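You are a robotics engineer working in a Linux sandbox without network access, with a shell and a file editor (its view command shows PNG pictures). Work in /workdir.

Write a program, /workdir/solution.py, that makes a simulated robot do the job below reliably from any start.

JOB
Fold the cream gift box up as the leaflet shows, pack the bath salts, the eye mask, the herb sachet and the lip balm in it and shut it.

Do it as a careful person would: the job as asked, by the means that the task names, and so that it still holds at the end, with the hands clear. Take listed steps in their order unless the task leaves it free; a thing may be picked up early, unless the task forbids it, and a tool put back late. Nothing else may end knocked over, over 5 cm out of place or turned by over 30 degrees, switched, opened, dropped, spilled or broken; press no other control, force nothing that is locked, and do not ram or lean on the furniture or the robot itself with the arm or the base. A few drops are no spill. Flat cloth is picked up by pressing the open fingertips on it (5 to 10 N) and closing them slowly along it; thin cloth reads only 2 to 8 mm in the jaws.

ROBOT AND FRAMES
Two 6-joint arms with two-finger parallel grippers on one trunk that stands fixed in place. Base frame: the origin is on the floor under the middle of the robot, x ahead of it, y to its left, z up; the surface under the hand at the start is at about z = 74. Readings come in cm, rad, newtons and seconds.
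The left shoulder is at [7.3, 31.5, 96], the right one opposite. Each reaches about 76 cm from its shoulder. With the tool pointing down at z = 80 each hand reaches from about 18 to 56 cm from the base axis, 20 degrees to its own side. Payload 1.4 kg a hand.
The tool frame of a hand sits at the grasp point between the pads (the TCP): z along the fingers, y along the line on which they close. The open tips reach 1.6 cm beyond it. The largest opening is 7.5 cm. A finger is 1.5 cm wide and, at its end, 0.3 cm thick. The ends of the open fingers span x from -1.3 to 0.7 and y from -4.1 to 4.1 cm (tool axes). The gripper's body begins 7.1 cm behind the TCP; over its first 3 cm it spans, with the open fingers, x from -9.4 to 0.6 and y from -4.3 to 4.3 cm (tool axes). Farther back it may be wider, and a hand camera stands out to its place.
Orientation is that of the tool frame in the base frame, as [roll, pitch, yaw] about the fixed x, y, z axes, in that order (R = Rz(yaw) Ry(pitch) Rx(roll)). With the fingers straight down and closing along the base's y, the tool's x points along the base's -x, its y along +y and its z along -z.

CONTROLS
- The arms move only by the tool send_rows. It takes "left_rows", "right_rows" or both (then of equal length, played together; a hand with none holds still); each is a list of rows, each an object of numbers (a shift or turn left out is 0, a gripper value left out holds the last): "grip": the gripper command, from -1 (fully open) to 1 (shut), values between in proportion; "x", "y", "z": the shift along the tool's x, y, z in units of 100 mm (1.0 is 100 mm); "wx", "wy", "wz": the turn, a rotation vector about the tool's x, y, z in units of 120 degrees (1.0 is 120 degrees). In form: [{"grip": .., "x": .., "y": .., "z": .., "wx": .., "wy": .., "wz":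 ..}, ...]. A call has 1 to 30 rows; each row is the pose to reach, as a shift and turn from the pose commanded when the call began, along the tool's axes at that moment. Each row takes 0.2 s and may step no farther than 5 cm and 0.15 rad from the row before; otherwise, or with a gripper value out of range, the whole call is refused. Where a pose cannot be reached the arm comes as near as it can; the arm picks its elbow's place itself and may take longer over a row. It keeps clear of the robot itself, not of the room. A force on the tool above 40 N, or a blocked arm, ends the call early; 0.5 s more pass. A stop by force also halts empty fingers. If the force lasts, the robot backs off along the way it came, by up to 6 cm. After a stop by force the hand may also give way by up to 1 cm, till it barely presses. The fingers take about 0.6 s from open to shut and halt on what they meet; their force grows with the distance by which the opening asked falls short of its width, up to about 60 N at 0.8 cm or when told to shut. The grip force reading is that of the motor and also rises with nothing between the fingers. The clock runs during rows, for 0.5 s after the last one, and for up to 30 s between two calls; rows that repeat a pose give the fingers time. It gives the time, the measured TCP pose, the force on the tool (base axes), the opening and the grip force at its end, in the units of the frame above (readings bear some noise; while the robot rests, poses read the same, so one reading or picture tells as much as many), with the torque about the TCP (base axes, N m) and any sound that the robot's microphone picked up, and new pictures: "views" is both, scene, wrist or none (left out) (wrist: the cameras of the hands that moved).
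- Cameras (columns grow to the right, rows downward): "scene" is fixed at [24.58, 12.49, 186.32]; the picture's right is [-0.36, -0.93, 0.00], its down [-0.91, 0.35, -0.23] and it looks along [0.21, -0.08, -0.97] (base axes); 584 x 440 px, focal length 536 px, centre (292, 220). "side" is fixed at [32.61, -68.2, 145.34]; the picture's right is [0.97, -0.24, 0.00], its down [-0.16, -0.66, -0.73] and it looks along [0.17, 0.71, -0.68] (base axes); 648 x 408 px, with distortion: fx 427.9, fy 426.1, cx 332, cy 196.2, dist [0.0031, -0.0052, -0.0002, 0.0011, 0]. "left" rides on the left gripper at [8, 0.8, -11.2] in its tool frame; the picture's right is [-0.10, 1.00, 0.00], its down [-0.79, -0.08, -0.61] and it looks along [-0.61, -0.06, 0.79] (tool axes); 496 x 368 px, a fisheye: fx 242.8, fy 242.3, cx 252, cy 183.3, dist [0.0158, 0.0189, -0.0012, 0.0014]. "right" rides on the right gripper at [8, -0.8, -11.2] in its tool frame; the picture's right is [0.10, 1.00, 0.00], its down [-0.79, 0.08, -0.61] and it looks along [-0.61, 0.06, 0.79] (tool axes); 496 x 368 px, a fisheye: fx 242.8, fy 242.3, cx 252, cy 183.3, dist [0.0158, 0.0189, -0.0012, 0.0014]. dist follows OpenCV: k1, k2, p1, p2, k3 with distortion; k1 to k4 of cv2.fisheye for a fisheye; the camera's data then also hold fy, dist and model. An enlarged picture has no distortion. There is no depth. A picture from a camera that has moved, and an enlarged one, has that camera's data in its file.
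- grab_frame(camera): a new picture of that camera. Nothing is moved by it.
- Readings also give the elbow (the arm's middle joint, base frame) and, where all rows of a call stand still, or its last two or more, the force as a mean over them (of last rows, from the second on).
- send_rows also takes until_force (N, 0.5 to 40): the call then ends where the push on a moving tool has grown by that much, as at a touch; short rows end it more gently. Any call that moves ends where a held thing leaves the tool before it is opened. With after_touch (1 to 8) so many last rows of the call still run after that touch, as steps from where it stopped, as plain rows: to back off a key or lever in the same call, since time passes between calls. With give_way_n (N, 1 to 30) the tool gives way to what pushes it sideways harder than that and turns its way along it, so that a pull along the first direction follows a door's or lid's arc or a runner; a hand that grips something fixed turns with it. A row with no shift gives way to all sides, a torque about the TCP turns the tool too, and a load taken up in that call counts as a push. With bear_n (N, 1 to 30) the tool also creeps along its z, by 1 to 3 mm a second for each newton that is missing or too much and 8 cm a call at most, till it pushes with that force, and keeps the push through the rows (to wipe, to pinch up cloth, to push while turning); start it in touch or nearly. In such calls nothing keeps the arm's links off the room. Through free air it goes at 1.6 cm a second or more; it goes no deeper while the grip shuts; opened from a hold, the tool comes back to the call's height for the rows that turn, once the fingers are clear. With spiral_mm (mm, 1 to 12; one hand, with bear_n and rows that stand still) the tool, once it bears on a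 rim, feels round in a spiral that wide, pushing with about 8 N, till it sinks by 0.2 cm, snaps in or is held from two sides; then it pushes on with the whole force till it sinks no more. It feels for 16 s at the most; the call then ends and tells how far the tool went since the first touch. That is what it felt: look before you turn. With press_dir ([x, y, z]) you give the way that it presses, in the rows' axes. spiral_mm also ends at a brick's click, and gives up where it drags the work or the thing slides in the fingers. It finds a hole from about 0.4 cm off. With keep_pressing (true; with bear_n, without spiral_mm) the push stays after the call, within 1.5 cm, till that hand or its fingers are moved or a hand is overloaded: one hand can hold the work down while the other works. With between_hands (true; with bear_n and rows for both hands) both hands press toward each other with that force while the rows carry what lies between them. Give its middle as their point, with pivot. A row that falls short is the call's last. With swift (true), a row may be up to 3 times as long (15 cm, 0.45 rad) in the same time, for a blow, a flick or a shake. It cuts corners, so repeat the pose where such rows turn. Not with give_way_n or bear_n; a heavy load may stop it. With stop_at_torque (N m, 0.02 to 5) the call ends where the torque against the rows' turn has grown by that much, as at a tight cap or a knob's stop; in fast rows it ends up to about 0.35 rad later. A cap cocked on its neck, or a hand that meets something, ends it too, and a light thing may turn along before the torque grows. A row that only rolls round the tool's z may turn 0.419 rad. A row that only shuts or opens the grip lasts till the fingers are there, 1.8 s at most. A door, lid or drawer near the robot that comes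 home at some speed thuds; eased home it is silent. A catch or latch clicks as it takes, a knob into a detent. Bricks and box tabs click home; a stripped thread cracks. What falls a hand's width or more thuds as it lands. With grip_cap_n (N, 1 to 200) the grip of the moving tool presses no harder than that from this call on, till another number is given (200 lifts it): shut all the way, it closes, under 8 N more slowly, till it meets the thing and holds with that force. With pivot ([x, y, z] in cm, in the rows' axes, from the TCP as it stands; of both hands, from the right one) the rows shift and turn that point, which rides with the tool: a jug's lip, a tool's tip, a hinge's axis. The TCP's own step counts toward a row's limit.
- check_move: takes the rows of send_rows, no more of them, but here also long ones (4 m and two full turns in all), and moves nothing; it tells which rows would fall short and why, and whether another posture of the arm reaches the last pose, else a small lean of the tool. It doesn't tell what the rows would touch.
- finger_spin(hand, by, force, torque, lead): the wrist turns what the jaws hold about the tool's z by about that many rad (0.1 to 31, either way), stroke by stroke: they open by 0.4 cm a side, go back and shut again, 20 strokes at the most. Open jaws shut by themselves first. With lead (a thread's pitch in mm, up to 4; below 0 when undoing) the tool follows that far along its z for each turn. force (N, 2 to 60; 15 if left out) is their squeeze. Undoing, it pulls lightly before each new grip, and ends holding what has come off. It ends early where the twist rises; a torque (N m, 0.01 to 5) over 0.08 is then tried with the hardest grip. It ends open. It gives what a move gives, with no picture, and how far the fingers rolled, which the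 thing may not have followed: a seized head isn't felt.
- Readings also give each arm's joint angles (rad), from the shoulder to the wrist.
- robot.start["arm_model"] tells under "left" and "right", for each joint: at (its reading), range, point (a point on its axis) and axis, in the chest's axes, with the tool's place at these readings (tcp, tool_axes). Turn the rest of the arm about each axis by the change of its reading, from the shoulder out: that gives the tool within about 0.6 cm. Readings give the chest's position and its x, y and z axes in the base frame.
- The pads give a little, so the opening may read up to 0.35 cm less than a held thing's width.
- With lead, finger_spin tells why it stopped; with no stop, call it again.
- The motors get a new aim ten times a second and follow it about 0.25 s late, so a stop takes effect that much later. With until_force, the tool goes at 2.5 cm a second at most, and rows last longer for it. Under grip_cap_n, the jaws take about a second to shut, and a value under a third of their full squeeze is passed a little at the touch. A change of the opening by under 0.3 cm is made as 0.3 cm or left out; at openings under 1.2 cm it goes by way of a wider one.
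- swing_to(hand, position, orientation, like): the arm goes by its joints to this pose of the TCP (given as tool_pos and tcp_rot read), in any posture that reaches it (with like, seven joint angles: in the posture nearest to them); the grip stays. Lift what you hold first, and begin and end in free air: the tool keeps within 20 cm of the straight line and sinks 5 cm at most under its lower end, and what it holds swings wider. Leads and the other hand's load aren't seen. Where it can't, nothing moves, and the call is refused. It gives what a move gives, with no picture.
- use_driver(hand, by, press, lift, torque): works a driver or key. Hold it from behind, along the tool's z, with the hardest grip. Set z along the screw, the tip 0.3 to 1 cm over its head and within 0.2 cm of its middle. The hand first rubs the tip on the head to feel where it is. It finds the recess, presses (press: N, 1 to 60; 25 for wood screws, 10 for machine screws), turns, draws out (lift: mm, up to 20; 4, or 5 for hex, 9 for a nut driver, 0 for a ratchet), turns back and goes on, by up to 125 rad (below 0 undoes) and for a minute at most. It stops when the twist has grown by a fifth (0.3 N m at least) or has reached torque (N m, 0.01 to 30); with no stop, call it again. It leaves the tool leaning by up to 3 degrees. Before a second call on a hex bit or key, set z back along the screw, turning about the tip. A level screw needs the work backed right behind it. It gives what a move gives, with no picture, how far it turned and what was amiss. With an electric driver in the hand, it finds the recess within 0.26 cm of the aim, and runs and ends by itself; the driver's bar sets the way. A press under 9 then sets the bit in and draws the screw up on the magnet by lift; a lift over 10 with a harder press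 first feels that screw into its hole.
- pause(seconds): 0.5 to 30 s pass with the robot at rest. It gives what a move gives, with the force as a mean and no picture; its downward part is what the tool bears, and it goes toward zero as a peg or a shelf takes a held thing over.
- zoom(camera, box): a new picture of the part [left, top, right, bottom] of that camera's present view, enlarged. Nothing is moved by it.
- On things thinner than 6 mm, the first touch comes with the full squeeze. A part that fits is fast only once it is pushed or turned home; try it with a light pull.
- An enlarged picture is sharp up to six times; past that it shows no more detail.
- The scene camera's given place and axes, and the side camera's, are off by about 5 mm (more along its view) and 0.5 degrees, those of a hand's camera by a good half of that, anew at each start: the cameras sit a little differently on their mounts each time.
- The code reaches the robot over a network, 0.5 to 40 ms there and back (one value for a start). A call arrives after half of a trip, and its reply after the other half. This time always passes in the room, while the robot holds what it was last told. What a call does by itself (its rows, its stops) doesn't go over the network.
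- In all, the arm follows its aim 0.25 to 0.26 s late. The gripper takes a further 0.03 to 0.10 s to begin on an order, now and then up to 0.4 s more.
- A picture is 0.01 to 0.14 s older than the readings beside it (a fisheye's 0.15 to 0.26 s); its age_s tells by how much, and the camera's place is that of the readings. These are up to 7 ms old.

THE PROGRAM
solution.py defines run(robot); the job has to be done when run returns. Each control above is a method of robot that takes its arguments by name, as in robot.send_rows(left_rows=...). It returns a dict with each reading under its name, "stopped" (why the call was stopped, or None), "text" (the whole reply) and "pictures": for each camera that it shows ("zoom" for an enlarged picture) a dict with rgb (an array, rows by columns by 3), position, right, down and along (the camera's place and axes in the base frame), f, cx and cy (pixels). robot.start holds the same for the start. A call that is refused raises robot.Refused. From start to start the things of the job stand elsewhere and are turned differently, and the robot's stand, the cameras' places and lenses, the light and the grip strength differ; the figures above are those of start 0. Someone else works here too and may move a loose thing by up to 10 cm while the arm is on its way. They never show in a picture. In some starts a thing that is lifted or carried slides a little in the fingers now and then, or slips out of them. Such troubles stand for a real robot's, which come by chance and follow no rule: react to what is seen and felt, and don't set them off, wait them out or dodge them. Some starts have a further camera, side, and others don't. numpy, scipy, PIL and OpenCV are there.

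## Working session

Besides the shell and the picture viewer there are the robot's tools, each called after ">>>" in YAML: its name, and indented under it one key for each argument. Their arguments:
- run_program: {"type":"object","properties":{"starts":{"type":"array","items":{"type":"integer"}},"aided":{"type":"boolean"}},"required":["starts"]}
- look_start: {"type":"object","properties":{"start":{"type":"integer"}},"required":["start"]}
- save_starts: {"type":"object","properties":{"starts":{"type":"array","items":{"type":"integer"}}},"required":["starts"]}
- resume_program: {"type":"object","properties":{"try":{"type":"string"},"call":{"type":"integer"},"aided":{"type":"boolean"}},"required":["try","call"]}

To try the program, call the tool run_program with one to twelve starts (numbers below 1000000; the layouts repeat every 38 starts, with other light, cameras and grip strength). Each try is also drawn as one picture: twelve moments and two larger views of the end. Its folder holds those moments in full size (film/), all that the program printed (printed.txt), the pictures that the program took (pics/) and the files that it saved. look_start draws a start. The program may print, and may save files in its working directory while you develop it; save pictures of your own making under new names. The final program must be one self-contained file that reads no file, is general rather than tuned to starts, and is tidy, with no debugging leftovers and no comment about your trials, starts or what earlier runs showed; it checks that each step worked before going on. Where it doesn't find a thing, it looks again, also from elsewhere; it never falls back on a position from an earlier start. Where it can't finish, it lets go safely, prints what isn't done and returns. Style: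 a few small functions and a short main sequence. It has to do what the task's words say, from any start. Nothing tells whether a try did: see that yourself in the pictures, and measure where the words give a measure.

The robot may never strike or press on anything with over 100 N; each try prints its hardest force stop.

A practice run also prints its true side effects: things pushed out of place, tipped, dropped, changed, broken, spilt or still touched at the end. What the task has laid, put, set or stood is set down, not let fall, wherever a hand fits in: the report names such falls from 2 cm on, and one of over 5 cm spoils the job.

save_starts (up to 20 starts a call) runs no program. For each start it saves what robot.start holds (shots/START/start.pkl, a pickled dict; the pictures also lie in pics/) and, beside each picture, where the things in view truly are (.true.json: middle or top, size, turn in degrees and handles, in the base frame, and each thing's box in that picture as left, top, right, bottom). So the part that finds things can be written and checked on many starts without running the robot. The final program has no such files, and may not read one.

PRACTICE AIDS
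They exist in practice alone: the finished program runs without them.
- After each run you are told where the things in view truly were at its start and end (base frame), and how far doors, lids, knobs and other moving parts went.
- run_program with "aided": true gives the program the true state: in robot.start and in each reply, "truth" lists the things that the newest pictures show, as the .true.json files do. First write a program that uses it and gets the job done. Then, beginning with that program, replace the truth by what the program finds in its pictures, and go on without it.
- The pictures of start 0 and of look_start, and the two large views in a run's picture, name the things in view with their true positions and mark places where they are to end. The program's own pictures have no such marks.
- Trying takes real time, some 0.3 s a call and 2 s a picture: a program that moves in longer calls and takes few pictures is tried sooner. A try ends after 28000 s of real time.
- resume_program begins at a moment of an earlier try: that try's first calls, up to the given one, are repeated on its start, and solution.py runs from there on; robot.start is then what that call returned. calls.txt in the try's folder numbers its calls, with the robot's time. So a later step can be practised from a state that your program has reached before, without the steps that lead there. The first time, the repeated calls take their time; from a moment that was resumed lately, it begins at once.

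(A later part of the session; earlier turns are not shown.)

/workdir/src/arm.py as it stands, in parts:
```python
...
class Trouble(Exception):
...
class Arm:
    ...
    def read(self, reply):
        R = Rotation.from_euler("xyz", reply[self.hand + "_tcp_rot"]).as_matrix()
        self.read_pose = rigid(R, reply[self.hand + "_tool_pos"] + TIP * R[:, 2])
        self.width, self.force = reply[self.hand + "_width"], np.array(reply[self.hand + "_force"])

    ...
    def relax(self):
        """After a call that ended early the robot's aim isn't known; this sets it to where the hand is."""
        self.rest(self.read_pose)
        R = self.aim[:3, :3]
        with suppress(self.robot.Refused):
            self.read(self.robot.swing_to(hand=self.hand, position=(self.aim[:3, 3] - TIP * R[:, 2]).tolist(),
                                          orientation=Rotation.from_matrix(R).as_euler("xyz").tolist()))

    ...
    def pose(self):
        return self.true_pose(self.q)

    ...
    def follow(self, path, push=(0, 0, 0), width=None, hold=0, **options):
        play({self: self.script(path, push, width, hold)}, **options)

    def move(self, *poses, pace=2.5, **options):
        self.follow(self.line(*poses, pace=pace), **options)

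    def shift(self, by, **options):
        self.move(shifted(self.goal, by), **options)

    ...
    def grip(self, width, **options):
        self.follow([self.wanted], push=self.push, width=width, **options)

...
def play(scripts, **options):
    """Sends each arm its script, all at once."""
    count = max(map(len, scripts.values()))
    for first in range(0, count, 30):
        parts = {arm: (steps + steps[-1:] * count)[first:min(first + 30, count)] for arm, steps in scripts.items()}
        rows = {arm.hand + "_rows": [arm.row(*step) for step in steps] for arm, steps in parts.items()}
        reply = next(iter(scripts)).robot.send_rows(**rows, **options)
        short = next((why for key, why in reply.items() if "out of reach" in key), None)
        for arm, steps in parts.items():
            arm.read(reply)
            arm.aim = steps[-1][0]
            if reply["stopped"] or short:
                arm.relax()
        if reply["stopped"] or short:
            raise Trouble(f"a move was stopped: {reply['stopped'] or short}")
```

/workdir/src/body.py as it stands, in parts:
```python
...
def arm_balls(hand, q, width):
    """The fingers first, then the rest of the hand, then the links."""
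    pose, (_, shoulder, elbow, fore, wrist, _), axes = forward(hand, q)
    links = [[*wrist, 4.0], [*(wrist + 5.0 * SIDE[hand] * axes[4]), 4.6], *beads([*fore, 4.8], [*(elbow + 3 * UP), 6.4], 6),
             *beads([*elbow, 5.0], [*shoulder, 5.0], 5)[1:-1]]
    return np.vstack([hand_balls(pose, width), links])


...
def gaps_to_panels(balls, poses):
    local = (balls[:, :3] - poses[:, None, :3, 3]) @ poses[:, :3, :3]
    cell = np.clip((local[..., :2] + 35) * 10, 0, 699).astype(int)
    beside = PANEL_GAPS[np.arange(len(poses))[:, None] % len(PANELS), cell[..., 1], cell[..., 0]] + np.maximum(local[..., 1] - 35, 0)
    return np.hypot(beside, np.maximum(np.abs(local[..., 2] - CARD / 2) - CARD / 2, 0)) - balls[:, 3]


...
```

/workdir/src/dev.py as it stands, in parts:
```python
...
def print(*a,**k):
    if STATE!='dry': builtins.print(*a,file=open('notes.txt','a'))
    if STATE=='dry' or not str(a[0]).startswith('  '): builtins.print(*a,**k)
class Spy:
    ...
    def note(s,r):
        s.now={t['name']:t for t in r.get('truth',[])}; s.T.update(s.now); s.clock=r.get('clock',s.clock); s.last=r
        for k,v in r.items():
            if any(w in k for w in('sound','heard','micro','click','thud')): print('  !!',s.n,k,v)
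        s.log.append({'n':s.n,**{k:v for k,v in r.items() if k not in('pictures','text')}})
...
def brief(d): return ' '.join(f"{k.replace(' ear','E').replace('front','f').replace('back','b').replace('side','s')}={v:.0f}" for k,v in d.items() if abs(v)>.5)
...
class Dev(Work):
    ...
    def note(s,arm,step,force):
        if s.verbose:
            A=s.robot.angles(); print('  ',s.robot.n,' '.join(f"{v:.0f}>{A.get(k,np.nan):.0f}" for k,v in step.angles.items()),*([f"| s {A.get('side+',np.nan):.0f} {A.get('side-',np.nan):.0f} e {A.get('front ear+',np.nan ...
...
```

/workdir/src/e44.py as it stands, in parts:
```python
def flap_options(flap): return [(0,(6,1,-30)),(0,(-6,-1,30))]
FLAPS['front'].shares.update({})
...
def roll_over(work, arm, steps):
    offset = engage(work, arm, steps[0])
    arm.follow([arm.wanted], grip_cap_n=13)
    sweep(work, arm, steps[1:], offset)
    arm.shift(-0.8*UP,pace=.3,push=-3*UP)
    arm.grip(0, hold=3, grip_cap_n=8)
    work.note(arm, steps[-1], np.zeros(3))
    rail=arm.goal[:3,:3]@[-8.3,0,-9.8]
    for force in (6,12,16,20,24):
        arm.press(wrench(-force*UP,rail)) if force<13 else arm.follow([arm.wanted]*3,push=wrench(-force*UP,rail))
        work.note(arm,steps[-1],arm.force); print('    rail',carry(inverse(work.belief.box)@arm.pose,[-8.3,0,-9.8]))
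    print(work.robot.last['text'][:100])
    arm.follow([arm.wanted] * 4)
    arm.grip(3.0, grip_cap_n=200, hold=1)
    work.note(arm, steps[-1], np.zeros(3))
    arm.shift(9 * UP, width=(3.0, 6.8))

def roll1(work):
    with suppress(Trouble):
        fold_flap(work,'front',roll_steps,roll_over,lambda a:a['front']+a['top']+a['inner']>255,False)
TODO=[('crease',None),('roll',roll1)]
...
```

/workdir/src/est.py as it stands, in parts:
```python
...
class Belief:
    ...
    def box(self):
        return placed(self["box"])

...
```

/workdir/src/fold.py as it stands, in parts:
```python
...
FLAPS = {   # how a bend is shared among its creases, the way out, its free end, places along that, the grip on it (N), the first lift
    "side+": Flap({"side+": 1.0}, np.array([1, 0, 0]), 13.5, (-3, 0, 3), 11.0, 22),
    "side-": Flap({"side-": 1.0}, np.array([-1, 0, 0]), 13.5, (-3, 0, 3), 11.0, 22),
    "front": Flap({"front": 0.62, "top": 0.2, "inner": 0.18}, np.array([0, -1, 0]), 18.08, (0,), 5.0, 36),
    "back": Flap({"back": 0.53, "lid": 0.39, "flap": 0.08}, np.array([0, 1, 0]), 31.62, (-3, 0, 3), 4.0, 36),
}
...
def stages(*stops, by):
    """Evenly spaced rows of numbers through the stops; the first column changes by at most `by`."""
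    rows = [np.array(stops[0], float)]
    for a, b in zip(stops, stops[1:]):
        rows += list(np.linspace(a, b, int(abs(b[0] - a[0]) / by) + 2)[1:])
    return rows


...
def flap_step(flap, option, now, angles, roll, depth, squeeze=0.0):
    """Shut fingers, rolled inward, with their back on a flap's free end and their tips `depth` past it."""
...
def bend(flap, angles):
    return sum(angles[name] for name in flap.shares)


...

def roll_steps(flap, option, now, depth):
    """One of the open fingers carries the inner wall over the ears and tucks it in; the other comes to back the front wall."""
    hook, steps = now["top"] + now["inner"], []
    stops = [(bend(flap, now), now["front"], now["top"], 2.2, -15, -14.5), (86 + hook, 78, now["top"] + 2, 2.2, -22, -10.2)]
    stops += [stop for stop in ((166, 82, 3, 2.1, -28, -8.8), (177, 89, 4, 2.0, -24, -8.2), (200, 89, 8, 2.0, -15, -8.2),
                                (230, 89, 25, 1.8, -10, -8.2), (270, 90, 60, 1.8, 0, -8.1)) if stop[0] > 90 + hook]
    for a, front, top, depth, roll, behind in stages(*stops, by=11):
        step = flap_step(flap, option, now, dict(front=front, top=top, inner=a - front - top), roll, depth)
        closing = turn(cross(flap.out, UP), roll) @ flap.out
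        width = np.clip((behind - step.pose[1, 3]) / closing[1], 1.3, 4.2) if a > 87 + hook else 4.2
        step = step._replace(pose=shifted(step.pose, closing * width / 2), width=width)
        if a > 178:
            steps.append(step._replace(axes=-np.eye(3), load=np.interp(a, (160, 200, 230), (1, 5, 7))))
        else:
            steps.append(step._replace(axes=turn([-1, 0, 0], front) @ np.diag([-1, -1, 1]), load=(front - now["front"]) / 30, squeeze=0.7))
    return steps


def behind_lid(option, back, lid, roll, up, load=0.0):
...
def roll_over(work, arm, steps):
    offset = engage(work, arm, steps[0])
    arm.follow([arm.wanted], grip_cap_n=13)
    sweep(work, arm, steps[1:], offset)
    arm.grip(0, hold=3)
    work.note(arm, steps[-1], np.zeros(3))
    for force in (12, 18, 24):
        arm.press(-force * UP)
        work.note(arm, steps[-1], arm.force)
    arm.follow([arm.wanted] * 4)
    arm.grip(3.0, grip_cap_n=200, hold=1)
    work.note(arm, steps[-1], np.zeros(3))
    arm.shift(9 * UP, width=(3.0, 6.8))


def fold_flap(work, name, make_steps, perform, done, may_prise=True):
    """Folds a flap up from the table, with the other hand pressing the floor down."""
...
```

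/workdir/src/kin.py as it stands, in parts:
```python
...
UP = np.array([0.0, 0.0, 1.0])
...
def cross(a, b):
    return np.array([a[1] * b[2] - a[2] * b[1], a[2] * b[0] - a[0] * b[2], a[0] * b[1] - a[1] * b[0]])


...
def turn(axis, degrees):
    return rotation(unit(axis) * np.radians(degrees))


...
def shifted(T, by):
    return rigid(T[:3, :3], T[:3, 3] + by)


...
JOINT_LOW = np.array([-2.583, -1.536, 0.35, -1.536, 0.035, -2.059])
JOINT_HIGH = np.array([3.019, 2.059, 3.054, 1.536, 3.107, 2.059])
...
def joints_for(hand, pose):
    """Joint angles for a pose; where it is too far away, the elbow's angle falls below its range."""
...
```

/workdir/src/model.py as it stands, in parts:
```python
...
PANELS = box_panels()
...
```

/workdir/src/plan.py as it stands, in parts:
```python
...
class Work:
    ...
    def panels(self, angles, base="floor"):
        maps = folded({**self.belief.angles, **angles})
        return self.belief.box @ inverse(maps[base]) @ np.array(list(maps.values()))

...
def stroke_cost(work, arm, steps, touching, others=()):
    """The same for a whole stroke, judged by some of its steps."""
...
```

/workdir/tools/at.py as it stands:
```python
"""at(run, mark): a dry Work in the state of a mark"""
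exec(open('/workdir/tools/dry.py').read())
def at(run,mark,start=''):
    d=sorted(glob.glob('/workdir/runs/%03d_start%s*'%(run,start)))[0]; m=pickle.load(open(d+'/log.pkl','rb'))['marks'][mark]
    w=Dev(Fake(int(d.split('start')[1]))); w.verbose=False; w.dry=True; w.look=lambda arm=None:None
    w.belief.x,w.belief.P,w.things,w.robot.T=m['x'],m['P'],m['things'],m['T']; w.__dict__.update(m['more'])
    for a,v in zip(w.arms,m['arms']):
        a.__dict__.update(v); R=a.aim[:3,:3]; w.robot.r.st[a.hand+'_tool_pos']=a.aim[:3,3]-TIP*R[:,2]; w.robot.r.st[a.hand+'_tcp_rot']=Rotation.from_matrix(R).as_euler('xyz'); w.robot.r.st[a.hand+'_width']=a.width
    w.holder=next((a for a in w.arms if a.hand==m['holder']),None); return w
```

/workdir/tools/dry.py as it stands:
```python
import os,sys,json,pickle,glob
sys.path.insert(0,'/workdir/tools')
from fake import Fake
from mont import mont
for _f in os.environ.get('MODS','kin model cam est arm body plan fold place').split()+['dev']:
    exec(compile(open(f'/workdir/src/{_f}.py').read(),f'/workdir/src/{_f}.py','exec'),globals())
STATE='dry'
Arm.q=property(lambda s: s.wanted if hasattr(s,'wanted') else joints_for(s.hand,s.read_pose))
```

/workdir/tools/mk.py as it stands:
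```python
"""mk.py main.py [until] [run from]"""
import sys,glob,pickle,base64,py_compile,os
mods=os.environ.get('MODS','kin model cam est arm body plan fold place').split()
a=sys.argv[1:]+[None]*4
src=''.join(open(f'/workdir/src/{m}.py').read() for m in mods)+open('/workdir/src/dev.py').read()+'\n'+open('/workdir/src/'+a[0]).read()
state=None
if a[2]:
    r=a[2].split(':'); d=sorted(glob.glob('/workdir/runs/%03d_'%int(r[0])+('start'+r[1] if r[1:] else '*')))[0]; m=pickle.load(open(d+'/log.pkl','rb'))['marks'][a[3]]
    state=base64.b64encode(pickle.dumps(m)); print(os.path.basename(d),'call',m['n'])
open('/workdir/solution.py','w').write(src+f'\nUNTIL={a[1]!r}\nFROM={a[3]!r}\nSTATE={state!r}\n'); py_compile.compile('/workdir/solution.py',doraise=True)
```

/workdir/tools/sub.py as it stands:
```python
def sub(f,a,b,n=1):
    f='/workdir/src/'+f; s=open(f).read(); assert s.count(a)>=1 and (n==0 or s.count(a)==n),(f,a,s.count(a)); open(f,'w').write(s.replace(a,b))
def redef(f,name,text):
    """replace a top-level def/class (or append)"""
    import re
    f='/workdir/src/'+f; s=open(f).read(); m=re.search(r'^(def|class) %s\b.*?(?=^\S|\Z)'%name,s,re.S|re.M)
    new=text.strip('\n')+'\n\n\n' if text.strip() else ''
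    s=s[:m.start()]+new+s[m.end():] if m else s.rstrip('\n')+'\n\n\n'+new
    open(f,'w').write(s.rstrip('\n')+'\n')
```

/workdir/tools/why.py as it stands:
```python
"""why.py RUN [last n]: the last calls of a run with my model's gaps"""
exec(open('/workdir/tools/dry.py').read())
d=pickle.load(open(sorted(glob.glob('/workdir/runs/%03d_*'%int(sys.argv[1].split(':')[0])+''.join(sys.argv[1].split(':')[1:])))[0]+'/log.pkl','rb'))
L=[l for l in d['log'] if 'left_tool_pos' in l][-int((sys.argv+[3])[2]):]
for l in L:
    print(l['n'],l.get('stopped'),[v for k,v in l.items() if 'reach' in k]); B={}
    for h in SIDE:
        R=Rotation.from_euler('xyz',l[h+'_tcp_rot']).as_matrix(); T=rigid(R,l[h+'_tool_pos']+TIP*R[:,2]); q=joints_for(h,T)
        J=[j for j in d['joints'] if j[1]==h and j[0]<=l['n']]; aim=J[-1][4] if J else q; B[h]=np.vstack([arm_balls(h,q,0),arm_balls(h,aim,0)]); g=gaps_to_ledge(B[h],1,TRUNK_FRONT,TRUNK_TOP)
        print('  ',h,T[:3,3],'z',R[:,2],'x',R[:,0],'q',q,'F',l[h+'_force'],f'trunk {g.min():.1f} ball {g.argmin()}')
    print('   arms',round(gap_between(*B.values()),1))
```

```bash
cd /workdir && export OMP_NUM_THREADS=1 OPENBLAS_NUM_THREADS=1 && cat > /tmp/a.py <<'EOF'
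exec(open('/workdir/tools/at.py').read()); exec(open('/workdir/src/e44.py').read())
w=at(58,'crease'); flap=FLAPS['front']; L=w.arms[0]
for _,o in flap_options(flap):
  for s in roll_steps(flap,o,w.belief.angles,1.3)[::-3]:
    q=joints_for('left',w.belief.box@s.pose); B=arm_balls('left',q,s.width); g=gaps_to_panels(B,w.panels(s.angles)); g[[k for k,n in enumerate(PANELS) if n in('front','top','inner','front ear+','front ear-')],:30]+=1.4; k=np.unravel_index(g.argmin(),g.shape)
    print(o,brief(s.angles),s.pose[:3,3],round(s.width,1),stroke_cost(w,L,[s],[*flap.shares,'front ear+','front ear-'])[0],np.minimum(q-JOINT_LOW,JOINT_HIGH-q),list(PANELS)[k[0]],k[1],g.min().round(1))
EOF
python3 /tmp/a.py 2>&1 | cut -c1-170| tail -50
```

```text
(6, 1, -30) f=90 top=60 inner=120 [-6.   -8.01  2.62] 1.3 inf [1.93 1.14 1.16 0.86 1.01 0.41] top 37 -0.0
(6, 1, -30) f=89 top=34 inner=117 [-6.   -7.23  3.14] 1.9 inf [1.93 1.21 1.28 1.04 1.02 0.41] inner 37 0.1
(6, 1, -30) f=89 top=14 inner=107 [-6.   -6.94  4.18] 2.6 0.11008983580514423 [1.94 1.28 1.32 1.18 1.03 0.41] inner 37 1.0
(6, 1, -30) f=89 top=5 inner=90 [-6.   -6.87  5.1 ] 2.8 0.0 [1.94 1.36 1.18 1.38 1.04 0.41] front ear- 17 1.4
(6, 1, -30) f=82 top=3 inner=81 [-6.   -7.63  5.72] 2.7 0.0 [1.94 1.42 1.02 1.48 1.05 0.41] top 17 1.6
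(6, 1, -30) f=70 top=3 inner=71 [ -6.   -10.06   6.12] 4.2 0.0 [1.94 1.47 1.03 1.41 1.04 0.41] inner 2 1.5
(6, 1, -30) f=48 top=2 inner=68 [ -6.   -12.94   5.83] 4.2 0.2175440394240701 [1.95 1.51 0.96 1.37 1.04 0.4 ] inner 14 0.8
(-6, -1, 30) f=90 top=60 inner=120 [ 6.   -8.01  2.62] 1.3 inf [2.23 0.96 0.8  0.44 1.05 0.9 ] top 37 -0.0
(-6, -1, 30) f=89 top=34 inner=117 [ 6.   -7.23  3.14] 1.9 inf [2.24 1.05 0.94 0.61 1.   0.92] inner 37 0.1
(-6, -1, 30) f=89 top=14 inner=107 [ 6.   -6.94  4.18] 2.6 0.1100898358055957 [2.25 1.12 1.06 0.74 0.97 0.93] inner 37 1.0
(-6, -1, 30) f=89 top=5 inner=90 [ 6.   -6.87  5.1 ] 2.8 0.0 [2.26 1.21 1.22 0.93 0.92 0.95] front 2 1.5
(-6, -1, 30) f=82 top=3 inner=81 [ 6.   -7.63  5.72] 2.7 0.0 [2.28 1.29 1.32 1.12 0.86 0.96] top 2 1.6
(-6, -1, 30) f=70 top=3 inner=71 [  6.   -10.06   6.12] 4.2 0.0 [2.29 1.32 1.33 0.94 0.92 0.98] inner 17 1.5
(-6, -1, 30) f=48 top=2 inner=68 [  6.   -12.94   5.83] 4.2 0.21754403942274386 [2.31 1.35 1.27 0.89 0.95 1.01] inner 29 0.8
```

```bash
cd /workdir && sed -i 's/(6,1,-30)/(6,1,-27)/; s/(-6,-1,30)/(-6,-1,27)/' src/e44.py && sed -i 's/(230, 89, 25, 1.8, -10, -8.2), (270, 90, 60, 1.8, 0, -8.1)/(230, 89, 25, 2.0, -10, -8.2), (270, 90, 60, 2.2, 0, -8.1)/' src/fold.py && python3 tools/mk.py e44.py roll 58 crease
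```

```text
058_start37 call 328
```

>>> resume_program:
  try: "058_start37"
  call: 328
  aided: true

```text
start 37: the program ran to its end; ended at 668 s after 53 calls; force stops 0; side effects: gift box is still touched; picture: runs/062_start37/film.png
truly, at the start (base frame, cm): cream gift box middle [34.3, -6.1, 74.1], turned 176.0 degrees; bath salts middle [38.8, 39.3, 76.2], turned -179.0 degrees; cream gift box inside top [34.3, -6.3, 74.3], turned 176.0 degrees; eye mask middle [38.2, 31.7, 76.1], turned 176.0 degrees; herb sachet middle [37.7, 16.5, 76.1], turned 175.0 degrees; lip balm middle [38.3, 24.1, 76.2], turned -178.0 degrees; gift board middle [38.4, 27.9, 74.6], turned 178.0 degrees; cream gift box right side middle [23.3, -5.3, 74.1], turned to 0.0 degrees (shut 90.0, open 0.0); cream gift box right front ear middle [24.0, 5.1, 74.1], turned to -0.0 degrees (shut 90.0, open 0.0); cream gift box front wall middle [35.1, 4.2, 74.1], turned to -0.0 degrees (shut 90.0, open 0.0); cream gift box right back ear middle [22.5, -15.6, 74.1], turned to 0.0 degrees (shut 90.0, open 0.0); cream gift box wall top middle [35.3, 7.0, 74.1], turned to -0.0 degrees (shut 90.0, open 0.0); cream gift box back wall middle [33.6, -16.5, 74.1], turned to -0.0 degrees (shut 90.0, open 0.0); cream gift box inner wall middle [35.5, 9.7, 74.1], turned to 0.0 degrees (shut 90.0, open 0.0); cream gift box left side middle [45.4, -6.9, 74.1], turned to 0.0 degrees (shut 90.0, open 0.0); cream gift box left front ear middle [46.2, 3.6, 74.1], turned to -0.0 degrees (shut 90.0, open 0.0)
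truly, at the end (base frame, cm): cream gift box middle [36.0, -13.3, 74.1], turned -156.0 degrees; bath salts middle [38.8, 39.3, 76.2], turned -179.0 degrees; cream gift box inside top [36.0, -13.4, 74.3], turned -156.0 degrees; eye mask middle [38.2, 31.7, 76.1], turned 176.0 degrees; herb sachet middle [37.7, 16.5, 76.1], turned 175.0 degrees; lip balm middle [38.3, 24.1, 76.2], turned -178.0 degrees; cream gift box back wall middle [40.1, -22.8, 74.1], turned to 0.0 degrees (shut 90.0, open 0.0); cream gift box right back ear middle [33.4, -23.0, 76.9], turned to 83.2 degrees (shut 90.0, open 0.0); cream gift box left back ear middle [45.0, -18.0, 77.0], turned to 81.2 degrees (shut 90.0, open 0.0); cream gift box right side middle [27.7, -16.9, 76.6], turned to 82.1 degrees (shut 90.0, open 0.0); cream gift box inner wall middle [32.3, -5.0, 80.0], turned to 73.4 degrees (shut 90.0, open 0.0); cream gift box left side middle [44.3, -9.6, 76.6], turned to 79.6 degrees (shut 90.0, open 0.0); cream gift box right front ear middle [27.3, -8.7, 77.0], turned to 86.8 degrees (shut 90.0, open 0.0); cream gift box wall top middle [31.5, -3.2, 78.4], turned to 21.0 degrees (shut 90.0, open 0.0); cream gift box front wall middle [32.2, -4.7, 76.1], turned to 52.0 degrees (shut 90.0, open 0.0); cream gift box left front ear middle [38.5, -3.6, 77.1], turned to 84.5 degrees (shut 90.0, open 0.0)
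truly, parts that move: cream gift box right side turns from 90 (shut) to 0 (open) degrees: 0 at the start, 0 to 87.4 on the way, 82.1 at the end; cream gift box right front ear turns from 90 (shut) to 0 (open) degrees: -0 at the start, -0 to 91.2 on the way, 86.8 at the end; cream gift box front wall turns from 90 (shut) to 0 (open) degrees: -0 at the start, -0 to 90.6 on the way, 52 at the end; cream gift box right back ear turns from 90 (shut) to 0 (open) degrees: 0 at the start, 0 to 83.2 on the way, 83.2 at the end; cream gift box wall top turns from 90 (shut) to 0 (open) degrees: -0 at the start, -0 to 39.8 on the way, 21 at the end; cream gift box back wall turns from 90 (shut) to 0 (open) degrees: -0 at the start, -0 to -0 on the way, 0 at the end; cream gift box inner wall turns from 90 (shut) to 0 (open) degrees: 0 at the start, 0 to 123.8 on the way, 73.4 at the end; cream gift box left side turns from 90 (shut) to 0 (open) degrees: 0 at the start, 0 to 87.3 on the way, 79.6 at the end
clock: 663.1
left_tool_pos: [27.48, -9.26, 77.88]
left_tcp_rot: [-3.141, -0.464, -2.703]
left_force:
== roll call 381 t=668 real 92 box [36.0, -13.3, 74.1] -156.0 0 s+=82 fE+=87 f=52 bE+=83 top=21 inner=73 s-=80 fE-=84 wing+=1 bE-=81
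```

```bash
cd /workdir && cat runs/062_start37/notes.txt | cut -c1-170
```

```text
  plan 1.0 at [ 36.   -13.3  204.02] left (-6, -1, 27) pin [-0.   2.5] [0.25 0.28 0.93] [ 0.7 -0.7 -0. ] 0.4s
  aim 0.65 [ 0.08 -0.06 -0.08]
   339 40>40 1>1 66>66 | s 82 79 e 87 84 w 4.22 [  6.19 -14.96   5.34] lack [-0.2   0.12  0.12] F [-0.6  0.9 -0.1]
   341 48>53 2>1 68>68 | s 82 79 e 87 84 w 4.18 [  5.99 -12.95   5.81] lack [0.01 0.02 0.01] F [ 0.  -0.7  0.3]
   342 55>62 2>1 69>71 | s 82 79 e 87 84 w 4.18 [  5.99 -11.78   6.08] lack [ 0.01 -0.21 -0.02] F [-0.  -0.7  0.6]
   343 63>68 2>2 70>72 | s 82 79 e 87 84 w 4.18 [  6.01 -11.     6.14] lack [-0.01 -0.03  0.02] F [ 0.  -0.7  0.8]
   344 70>74 3>2 71>73 | s 82 78 e 87 86 w 4.18 [ 5.99 -9.95  6.37] lack [ 0.01 -0.1  -0.25] F [ 0.  -0.7  1. ]
   345 78>78 3>3 72>79 | s 82 78 e 87 86 w 4.18 [ 6.   -8.81  6.21] lack [-0.   -0.29 -0.26] F [-0.  -0.7  1.3]
   346 80>78 3>4 77>83 | s 82 78 e 87 86 w 3.0 [ 5.97 -7.9   6.26] lack [ 0.03 -0.25 -0.34] F [ 0.  -0.7  1.4]
   347 82>83 3>4 81>83 | s 82 78 e 88 88 w 2.7 [ 5.94 -7.54  6.03] lack [ 0.06 -0.09 -0.31] F [ 0.  -0.7  1.4]
   348 86>86 4>4 82>83 | s 82 78 e 89 88 w 2.7 [ 6.07 -7.29  6.02] lack [-0.07  0.03 -0.47] F [ 0.  -0.7  1.5]
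   349 89>90 4>3 84>80 | s 82 78 e 90 90 w 2.7 [ 6.09 -6.87  6.  ] lack [-0.09 -0.02 -0.65] F [ 0.  -0.7  1.6]
   350 89>90 5>3 90>83 | s 82 78 e 90 90 w 2.66 [ 6.08 -6.82  5.96] lack [-0.08 -0.06 -0.86] F [-0.  -0.   3.5]
   351 89>90 7>4 97>86 | s 82 78 e 90 90 w 2.66 [ 6.12 -6.78  5.95] lack [-0.12 -0.11 -1.11] F [-0.   0.1  6.4]
   352 89>90 7>4 97>86 | s 82 78 e 90 90 w 2.66 [ 6.09 -6.75  5.99] lack [-0.09 -0.13 -1.14] F [-0.   0.4  8.6]
   353 89>90 8>5 103>89 | s 82 78 e 90 90 w 2.66 [ 6.15 -6.75  5.96] lack [-0.15 -0.17 -1.36] F [ 0.   0.6 11.2]
   354 89>90 8>5 103>90 | s 82 78 e 90 90 w 2.66 [ 6.15 -6.72  6.  ] lack [-0.15 -0.19 -1.4 ] F [-0.   0.8 12.6]
   355 89>90 14>5 107>91 | s 82 79 e 90 90 w 2.63 [ 6.19 -6.7   5.98] lack [-0.19 -0.26 -1.76] F [-0.   1.  14.3]
   356 89>90 14>5 107>91 | s 82 79 e 90 90 w 2.63 [ 6.19 -6.7   6.  ] lack [-0.19 -0.27 -1.77] F [-0.   1.2 15.1]
   357 89>91 19>6 112>97 | s 82 80 e 91 91 w 2.74 [ 6.18 -6.68  5.7 ] lack [-0.18 -0.37 -1.82] F [-0.   1.4 16.4]
   358 89>91 19>8 112>99 | s 82 80 e 91 91 w 2.74 [ 6.17 -6.7   5.48] lack [-0.17 -0.35 -1.59] F [-0.   1.6 16.8]
   359 89>91 25>10 116>102 | s 82 81 e 91 91 w 2.74 [ 6.2  -6.73  5.3 ] lack [-0.2  -0.43 -1.72] F [-0.   1.9 17.8]
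   360 89>91 25>11 116>105 | s 82 82 e 91 91 w 2.74 [ 6.19 -6.78  5.16] lack [-0.19 -0.39 -1.57] F [ 0.   2.1 18. ]
   361 89>90 34>12 117>109 | s 82 82 e 91 91 w 2.41 [ 6.21 -6.75  5.05] lack [-0.21 -0.54 -1.69] F [-0.   2.3 18.2]
   362 89>90 34>12 117>113 | s 83 83 e 90 90 w 2.29 [ 6.19 -6.82  4.94] lack [-0.19 -0.47 -1.58] F [-0.   2.7 18.2]
   363 90>90 42>14 118>115 | s 84 84 e 90 90 w 2.22 [ 6.22 -6.94  4.86] lack [-0.22 -0.49 -1.66] F [-0.   2.8 18.3]
   364 90>90 42>16 118>118 | s 84 84 e 90 90 w 2.15 [ 6.2  -6.94  4.71] lack [-0.2  -0.49 -1.51] F [-0.   3.  18.4]
   365 90>90 51>21 119>119 | s 85 85 e 90 90 w 2.0 [ 6.24 -7.03  4.53] lack [-0.24 -0.64 -1.45] F [-0.   3.2 18.4]
   366 90>90 51>24 119>120 | s 85 85 e 90 90 w 1.92 [ 6.22 -7.07  4.44] lack [-0.22 -0.61 -1.36] F [-0.   3.6 18.3]
   367 90>90 60>30 120>121 | s 86 86 e 90 90 w 1.78 [ 6.23 -7.21  4.25] lack [-0.23 -0.8  -1.24] F [-0.   3.9 18.2]
   368 90>90 60>35 120>124 | s 87 87 e 90 90 w 1.63 [ 6.21 -7.27  3.94] lack [-0.21 -0.74 -0.93] F [ 0.   4.6 17.9]
   370 90>90 60>39 120>123 | s 87 87 e 90 90 w 1.59 [ 6.09 -7.32  3.21] lack [-0.09 -0.69 -1.  ] F [0. 0. 0.]
   371 90>90 60>39 120>123 | s 87 87 e 90 90 w 1.59 [ 6.11 -7.34  3.24] lack [-0.02  0.02 -0.03] F [ 0.3 -0.9  6.8]
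    rail [-5.82 -7.53  7.99]
   373 90>90 60>39 120>123 | s 87 87 e 90 90 w 1.59 [ 6.11 -7.28  3.33] lack [ 0.01 -0.06 -0.09] F [-1.4  1.2 12.5]
    rail [-5.83 -7.46  8.06]
   374 90>90 60>39 120>123 | s 87 87 e 90 90 w 1.59 [ 6.04 -7.28  3.35] lack [ 0.08 -0.06 -0.1 ] F [-5.3  3.7 17.9]
    rail [-5.91 -7.47  8.06]
   375 90>90 60>39 120>123 | s 87 87 e 90 90 w 1.59 [ 6.   -7.22  3.36] lack [ 0.11 -0.12 -0.12] F [ 1.3 -1.6 19.7]
    rail [-5.94 -7.45  8.09]
   376 90>90 60>40 120>123 | s 87 87 e 90 90 w 1.59 [ 6.3  -7.38  3.32] lack [-0.19  0.04 -0.08] F [-1.8  1.5 24.9]
    rail [-5.64 -7.54  8.04]
clock: 663.1
left_tool_pos: [27.48, -9.26, 77.88]
left_tcp_rot: [-3.141, -0.464, -2.703]
left_force:
   378 90>89 60>33 120>116 | s 86 86 e 90 90 w 2.96 [ 6.06 -7.35  3.31] lack [ 0.05  0.01 -0.07] F [0. 0. 0.]
== roll call 381 t=668 real 92 box [36.0, -13.3, 74.1] -156.0 0 s+=82 fE+=87 f=52 bE+=83 top=21 inner=73 s-=80 fE-=84 wing+=1 bE-=81
```

```bash
cd /workdir && ls runs/062_start37/film runs/062_start37/pics; cat tools/mont.py
```

```text
runs/062_start37/film:
00_598s.png
01_598s.png
02_630s.png
03_630s.png
04_630s.png
05_630s.png
06_663s.png
07_663s.png
08_663s.png
09_663s.png
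10_668s.png
11_668s.png

runs/062_start37/pics:
376_zoom.json
376_zoom.png
383_left.json
383_left.png
430_left.json
430_left.png
431_zoom.json
431_zoom.png
import sys, cv2, numpy as np
def mont(files, out, cols=3, scale=1.0, labels=None):
    ims=[cv2.imread(f) if isinstance(f,str) else f for f in files]
    h=max(i.shape[0] for i in ims); w=max(i.shape[1] for i in ims)
    rows=(len(ims)+cols-1)//cols
    M=np.zeros((rows*h,cols*w,3),np.uint8)
    for k,i in enumerate(ims):
        r,c=divmod(k,cols)
        M[r*h:r*h+i.shape[0],c*w:c*w+i.shape[1]]=i
        t=labels[k] if labels else (files[k][-28:] if isinstance(files[k],str) else str(k))
        cv2.putText(M,t,(c*w+3,r*h+14),cv2.FONT_HERSHEY_SIMPLEX,0.45,(0,255,255),1)
    if scale!=1: M=cv2.resize(M,None,fx=scale,fy=scale,interpolation=cv2.INTER_AREA if scale<1 else cv2.INTER_CUBIC)
    cv2.imwrite(out,M)
if __name__=='__main__':
    mont(sys.argv[4:],sys.argv[1],int(sys.argv[2]),float(sys.argv[3]))
```

View /workdir/runs/062_start37/film.png

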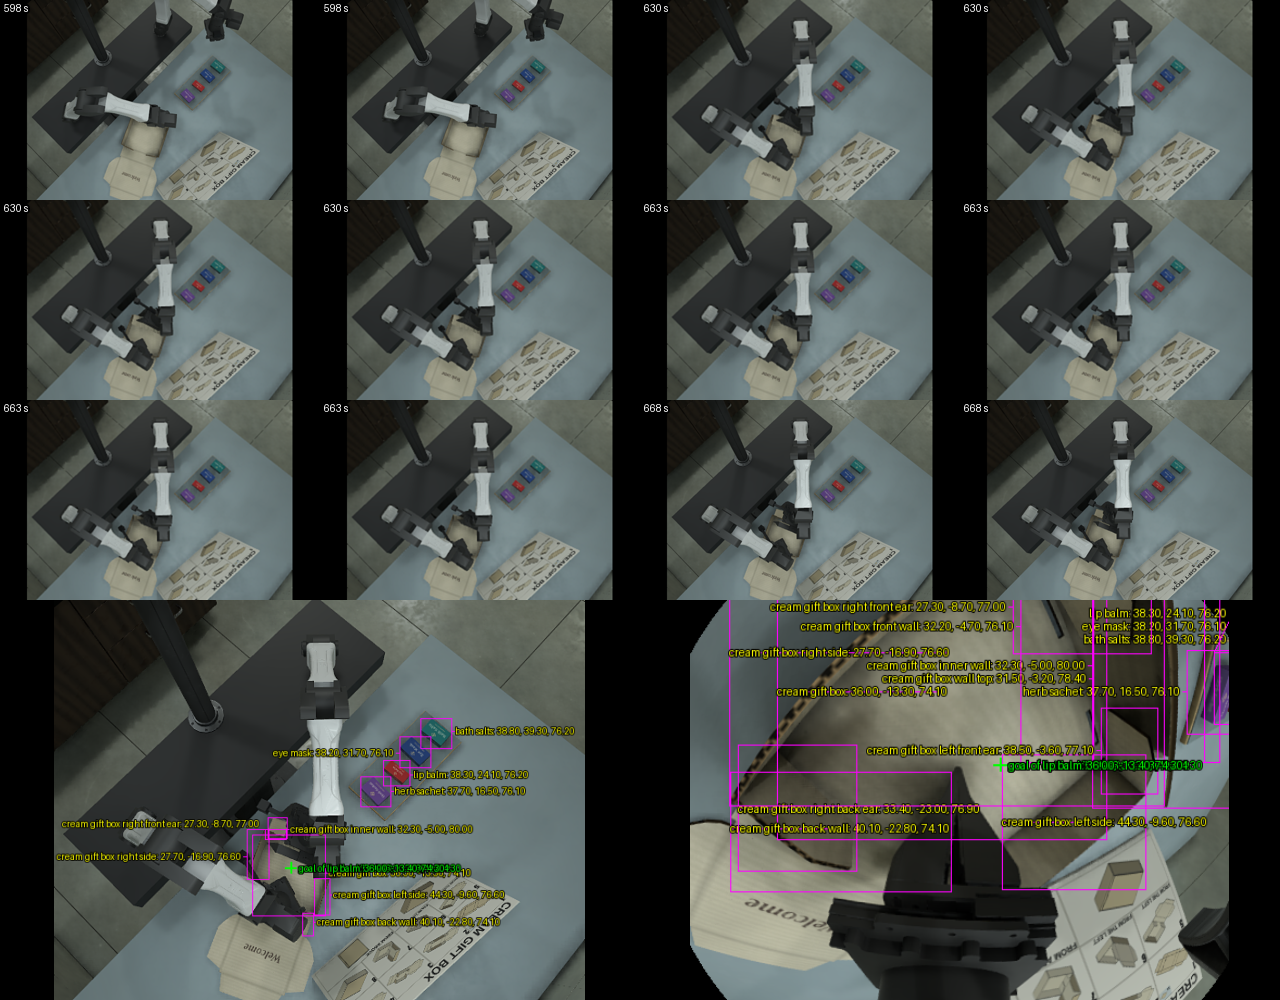

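```bash
cd /workdir && cat > /tmp/ed.py <<'EOF'
import sys; sys.path.insert(0,'/workdir/tools')
from sub import *
redef('fold.py','roll_steps','''
def roll_steps(flap, option, now, depth):
    """One of the open fingers carries the inner wall over the ears and tucks it in; the other comes to back the front wall."""
    hook, steps = now["top"] + now["inner"], []
    stops = [(bend(flap, now), now["front"], now["top"], 1.8, -15, -14.5), (84 + hook, 76, now["top"] + 2, 1.8, -20, -10.2)]
    stops += [stop for stop in ((166, 81, 3, 1.6, -24, -8.9), (176, 89, 4, 1.4, -22, -8.2), (187, 89, 5, 1.4, -15, -8.7), (200, 89, 8, 1.4, -10, -8.9),
                                (240, 89, 30, 1.4, 0, -8.9)) if stop[0] > 88 + hook]
    for a, front, top, depth, roll, behind in stages(*stops, by=12):
        step = flap_step(flap, option, now, dict(front=front, top=top, inner=a - front - top), roll, depth)
        closing = turn(cross(flap.out, UP), roll) @ flap.out
        width = np.clip((behind - step.pose[1, 3]) / closing[1], 1.3, 4.2) if a > 85 + hook else 4.2
        step = step._replace(pose=shifted(step.pose, closing * width / 2), width=width)
        if a > 178:
            steps.append(step._replace(axes=-np.eye(3), load=np.interp(a, (160, 200, 230), (2, 6, 8))))
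        else:
            steps.append(step._replace(axes=turn([-1, 0, 0], front) @ np.diag([-1, -1, 1]), load=(front - now["front"]) / 30, squeeze=0.7))
    return steps
''')
sub('e44.py','''    arm.follow([arm.wanted], grip_cap_n=13)
''','''    arm.follow([arm.wanted], grip_cap_n=10)
''')
sub('e44.py','''    arm.shift(-0.8*UP,pace=.3,push=-3*UP)
    arm.grip(0, hold=3, grip_cap_n=8)
''','''    pose = steps[-1].pose.copy(); pose[1:3, 3] = -7.6, 2.8
    arm.move(work.belief.box @ pose, pace=0.15, push=-4 * UP, width=(arm.width, 0), hold=4, grip_cap_n=30)
    work.note(arm, steps[-1], np.zeros(3))
    arm.grip(1.6, hold=1)
    work.note(arm, steps[-1], np.zeros(3))
    arm.shift(-1.4*UP,pace=.3,push=-6*UP)
    work.note(arm, steps[-1], np.zeros(3))
    arm.grip(0, hold=4, grip_cap_n=8)
''')
EOF
python3 /tmp/ed.py; python3 tools/mk.py e44.py roll 58 crease
```

```text
058_start37 call 328
```

>>> resume_program:
  try: "058_start37"
  call: 328
  aided: true

```text
start 37: the program ran to its end; ended at 638 s after 31 calls; force stops 0; side effects: gift box is still touched; gift box front is still touched; gift box inner is still touched; picture: runs/063_start37/film.png
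truly, at the start (base frame, cm): cream gift box middle [34.3, -6.1, 74.1], turned 176.0 degrees; bath salts middle [38.8, 39.3, 76.2], turned -179.0 degrees; cream gift box inside top [34.3, -6.3, 74.3], turned 176.0 degrees; eye mask middle [38.2, 31.7, 76.1], turned 176.0 degrees; herb sachet middle [37.7, 16.5, 76.1], turned 175.0 degrees; lip balm middle [38.3, 24.1, 76.2], turned -178.0 degrees; gift board middle [38.4, 27.9, 74.6], turned 178.0 degrees; cream gift box right side middle [23.3, -5.3, 74.1], turned to 0.0 degrees (shut 90.0, open 0.0); cream gift box right front ear middle [24.0, 5.1, 74.1], turned to -0.0 degrees (shut 90.0, open 0.0); cream gift box front wall middle [35.1, 4.2, 74.1], turned to -0.0 degrees (shut 90.0, open 0.0); cream gift box right back ear middle [22.5, -15.6, 74.1], turned to 0.0 degrees (shut 90.0, open 0.0); cream gift box wall top middle [35.3, 7.0, 74.1], turned to -0.0 degrees (shut 90.0, open 0.0); cream gift box back wall middle [33.6, -16.5, 74.1], turned to -0.0 degrees (shut 90.0, open 0.0); cream gift box inner wall middle [35.5, 9.7, 74.1], turned to 0.0 degrees (shut 90.0, open 0.0); cream gift box left side middle [45.4, -6.9, 74.1], turned to 0.0 degrees (shut 90.0, open 0.0); cream gift box left front ear middle [46.2, 3.6, 74.1], turned to -0.0 degrees (shut 90.0, open 0.0)
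truly, at the end (base frame, cm): cream gift box middle [35.9, -13.3, 74.1], turned -156.0 degrees; bath salts middle [38.8, 39.3, 76.2], turned -179.0 degrees; cream gift box inside top [36.0, -13.4, 74.3], turned -156.0 degrees; eye mask middle [38.2, 31.7, 76.1], turned 176.0 degrees; herb sachet middle [37.7, 16.5, 76.1], turned 175.0 degrees; lip balm middle [38.3, 24.1, 76.2], turned -178.0 degrees; cream gift box left front ear middle [38.3, -4.0, 76.7], turned to 89.8 degrees (shut 90.0, open 0.0); cream gift box wall top middle [32.9, -6.3, 79.3], turned to 39.9 degrees (shut 90.0, open 0.0); cream gift box inner wall middle [33.2, -7.1, 77.3], turned to 122.5 degrees (shut 90.0, open 0.0); cream gift box front wall middle [32.8, -6.0, 76.6], turned to 90.3 degrees (shut 90.0, open 0.0); cream gift box back wall middle [40.1, -22.8, 74.2], turned to 0.0 degrees (shut 90.0, open 0.0); cream gift box right back ear middle [33.5, -22.9, 76.7], turned to 83.2 degrees (shut 90.0, open 0.0); cream gift box left back ear middle [44.7, -18.2, 76.7], turned to 81.2 degrees (shut 90.0, open 0.0); cream gift box left side middle [44.0, -9.8, 76.6], turned to 87.1 degrees (shut 90.0, open 0.0); cream gift box right side middle [27.9, -16.8, 76.6], turned to 87.1 degrees (shut 90.0, open 0.0); cream gift box right front ear middle [27.5, -8.7, 76.7], turned to 89.8 degrees (shut 90.0, open 0.0)
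truly, parts that move: cream gift box right side turns from 90 (shut) to 0 (open) degrees: 0 at the start, 0 to 87.2 on the way, 87.1 at the end; cream gift box right front ear turns from 90 (shut) to 0 (open) degrees: -0 at the start, -0 to 91.5 on the way, 89.8 at the end; cream gift box front wall turns from 90 (shut) to 0 (open) degrees: -0 at the start, -0 to 90.7 on the way, 90.3 at the end; cream gift box right back ear turns from 90 (shut) to 0 (open) degrees: 0 at the start, 0 to 83.2 on the way, 83.2 at the end; cream gift box wall top turns from 90 (shut) to 0 (open) degrees: -0 at the start, -0 to 44.9 on the way, 39.9 at the end; cream gift box back wall turns from 90 (shut) to 0 (open) degrees: -0 at the start, -0 to 0.1 on the way, 0 at the end; cream gift box inner wall turns from 90 (shut) to 0 (open) degrees: 0 at the start, 0 to 124.8 on the way, 122.5 at the end; cream gift box left side turns from 90 (shut) to 0 (open) degrees: 0 at the start, 0 to 87.2 on the way, 87.1 at the end
== roll call 359 t=638 real 51 box [35.9, -13.3, 74.1] -156.0 0 s+=87 fE+=90 f=90 bE+=83 top=40 inner=122 s-=87 fE-=90 wing+=1 bE-=81
```

```bash
cd /workdir && cat runs/063_start37/notes.txt | cut -c1-170
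```

```text
  plan 1.2 at [ 36.   -13.3  204.02] left (6, 1, -27) pin [-0.   2.5] [-0.02  0.21  0.98] [1.  0.1 0. ] 0.4s
  aim 0.68 [ 0.19  0.02 -0.05]
   337 40>40 1>1 66>66 | s 82 79 e 87 84 w 4.22 [ -6.   -14.56   5.89] lack [ 0.01 -0.15 -0.04] F [-0.3  0.8  0. ]
   339 49>53 2>2 68>73 | s 82 79 e 87 84 w 4.18 [ -6.02 -12.51   6.19] lack [ 0.02 -0.07  0.06] F [-0.  -0.7  0.3]
   340 58>64 2>2 69>74 | s 82 79 e 87 84 w 4.18 [ -5.94 -11.2    6.45] lack [-0.06 -0.19 -0.01] F [ 0.  -0.7  0.6]
   341 67>73 3>2 71>74 | s 82 79 e 87 85 w 4.18 [-6.   -9.99  6.57] lack [-0.   -0.2  -0.12] F [-0.  -0.7  0.9]
   342 76>78 3>3 72>78 | s 82 78 e 87 87 w 4.18 [-5.99 -8.63  6.55] lack [-0.01 -0.38 -0.3 ] F [ 0.  -0.7  1.2]
   343 78>78 3>4 77>82 | s 82 78 e 87 86 w 3.29 [-6.   -7.61  6.62] lack [-0.   -0.44 -0.49] F [ 0.  -0.7  1.3]
   344 81>83 3>4 82>83 | s 82 78 e 88 88 w 3.29 [-5.98 -7.14  6.26] lack [-0.02 -0.34 -0.43] F [-0.  -0.7  1.4]
   345 89>91 4>3 83>78 | s 82 78 e 91 91 w 3.59 [-6.07 -6.35  6.38] lack [ 0.07 -0.24 -0.99] F [-0.  -0.7  1.6]
   346 89>91 5>4 93>93 | s 82 79 e 92 92 w 3.89 [-5.94 -6.06  5.5 ] lack [-0.06 -0.77 -0.55] F [0.  0.  4.7]
   347 89>90 5>4 93>97 | s 82 80 e 90 90 w 3.89 [-6.06 -6.18  5.31] lack [ 0.06 -0.65 -0.37] F [0.  1.9 6.1]
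   348 89>90 6>7 98>103 | s 82 81 e 90 90 w 3.89 [-6.06 -6.38  4.81] lack [ 0.06 -0.51 -0.13] F [-0.   3.1  7.3]
   349 89>90 8>9 103>106 | s 82 81 e 90 90 w 3.89 [-6.04 -6.44  4.64] lack [ 0.04 -0.55 -0.23] F [-0.   3.6  7.8]
   350 89>91 14>11 108>108 | s 82 82 e 91 91 w 3.89 [-6.01 -6.41  4.53] lack [ 0.01 -0.64 -0.53] F [0.  4.1 8.6]
   351 89>90 19>14 112>110 | s 83 82 e 90 90 w 3.92 [-6.   -6.01  3.96] lack [ 0.   -1.17 -0.35] F [ 0.   4.7 10.1]
   352 89>90 19>15 112>112 | s 83 83 e 90 90 w 3.92 [-5.98 -6.13  3.82] lack [-0.02 -1.05 -0.22] F [ 0.   6.4 10.3]
   353 89>89 24>19 116>113 | s 84 84 e 90 90 w 3.48 [-5.99 -6.11  3.63] lack [-0.01 -1.22 -0.36] F [ 0.   7.4 10.8]
   354 89>89 24>21 116>115 | s 84 84 e 90 90 w 3.26 [-5.93 -6.2   3.52] lack [-0.07 -1.13 -0.26] F [ 0.   8.4 10.9]
   355 89>89 30>24 121>116 | s 85 85 e 90 90 w 3.07 [-5.94 -6.32  3.4 ] lack [-0.06 -1.2  -0.43] F [ 0.   9.1 10.8]
   356 89>89 30>26 121>117 | s 85 85 e 90 90 w 2.89 [-5.88 -6.58  3.17] lack [-0.12 -0.94 -0.19] F [ 0.   9.7 11.1]
   357 89>90 30>45 121>125 | s 87 87 e 90 90 w 1.22 [-5.82 -7.25  3.13] lack [-0.18 -0.35 -0.33] F [0. 0. 0.]
== roll call 359 t=638 real 51 box [35.9, -13.3, 74.1] -156.0 0 s+=87 fE+=90 f=90 bE+=83 top=40 inner=122 s-=87 fE-=90 wing+=1 bE-=81
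```

```bash
cd /workdir && python3 tools/why.py 63 5 | cut -c1-200; tail -5 runs/063_start37/calls.txt | cut -c1-200
```

```text
355 None []
   left [38.39 -5.29 77.27] z [ 0.45  0.15 -0.88] x [0.78 0.43 0.46] q [ 1.09  0.92  1.45  0.69  2.05 -1.59] F [2.1, -1.8, 15.7] trunk 6.0 ball 92
   right [ 36.93 -15.27  73.94] z [-0.09  0.16 -0.98] x [-0.82 -0.57 -0.01] q [ 0.38  0.74  1.76  0.67  1.39 -0.23] F [1.1, -0.8, 23.8] trunk 9.4 ball 111
   arms 1.7
356 None []
   left [38.25 -5.07 77.03] z [ 0.43  0.15 -0.89] x [0.78 0.42 0.46] q [ 1.09  0.92  1.46  0.69  2.04 -1.59] F [3.2, -4.0, 14.9] trunk 5.9 ball 92
   right [ 36.92 -15.27  73.94] z [-0.09  0.16 -0.98] x [-0.82 -0.57 -0.01] q [ 0.38  0.74  1.76  0.67  1.39 -0.23] F [2.2, -0.7, 23.3] trunk 9.4 ball 111
   arms 1.8
357 None []
   left [38.19 -4.94 77.41] z [ 0.45  0.16 -0.88] x [0.79 0.4  0.47] q [ 1.09  0.91  1.47  0.7   2.06 -1.61] F [0.0, -1.5, 6.2] trunk 6.8 ball 101
   right [ 36.93 -15.27  73.94] z [-0.09  0.16 -0.98] x [-0.82 -0.57 -0.01] q [ 0.38  0.74  1.76  0.67  1.39 -0.23] F [1.2, -0.5, 21.9] trunk 9.4 ball 111
   arms 2.0
358 None ["row 1 (row 1: the arm can't take that pose from this posture; short by 0.0 cm and 0.07 rad)"]
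   left [38.41 -5.05 77.67] z [ 0.45  0.16 -0.88] x [0.78 0.4  0.48] q [ 1.09  0.91  1.46  0.7   2.07 -1.62] F [1.8, -4.2, 1.2] trunk 6.8 ball 101
   right [ 36.92 -15.27  73.95] z [-0.1   0.16 -0.98] x [-0.82 -0.57 -0.01] q [ 0.38  0.74  1.76  0.67  1.39 -0.23] F [1.1, -1.8, 24.4] trunk 9.4 ball 111
   arms 1.9
359 None []
   left [38.38 -5.06 77.66] z [ 0.45  0.16 -0.88] x [0.78 0.4  0.48] q [ 1.09  0.91  1.46  0.7   2.07 -1.62] F [-0.5, 0.3, 0.9] trunk 6.8 ball 101
   right [ 36.92 -15.27  73.95] z [-0.1   0.16 -0.98] x [-0.82 -0.57 -0.01] q [ 0.38  0.74  1.76  0.67  1.39 -0.23] F [1.4, -1.0, 22.9] trunk 9.4 ball 111
   arms 1.9
355 632.6 s send_rows
356 633.9 s send_rows
357 635.8 s send_rows
358 637.5 s send_rows
359 638.2 s swing_to
```

```bash
cd /workdir && cat > /tmp/ed.py <<'EOF'
import sys; sys.path.insert(0,'/workdir/tools')
from sub import *
sub('arm.py','''        short = next((why for key, why in reply.items() if "out of reach" in key), None)
        for arm, steps in parts.items():
            arm.read(reply)
            arm.aim = steps[-1][0]
            if reply["stopped"] or short:
                arm.relax()
        if reply["stopped"] or short:
            raise Trouble(f"a move was stopped: {reply['stopped'] or short}")
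''','''        why = reply["stopped"] or next((why for key, why in reply.items() if "out of reach" in key), None)
        for arm, steps in parts.items():
            arm.read(reply)
            arm.aim = steps[-1][0]
        if why:
            missed = max(np.linalg.norm(arm.lack) for arm in parts)
            for arm in parts:
                arm.relax()
            if missed > 1.5:
                raise Trouble(f"a move was stopped: {why}")
''')
sub('dev.py','''            if any(w in k for w in('sound','heard','micro','click','thud')): print('  !!',s.n,k,v)''','''            if any(w in k for w in('sound','heard','micro','click','thud','out of reach')) or k=='stopped' and v: print('  !!',s.n,k,v)''')
sub('e44.py','''    with suppress(Trouble):
        fold_flap(work,'front',roll_steps,roll_over,lambda a:a['front']+a['top']+a['inner']>255,False)''','''    fold_flap(work,'front',roll_steps,roll_over,lambda a:a['front']+a['top']+a['inner']>255,False)''')
EOF
python3 /tmp/ed.py; python3 tools/mk.py e44.py roll 58 crease
```

```text
058_start37 call 328
```

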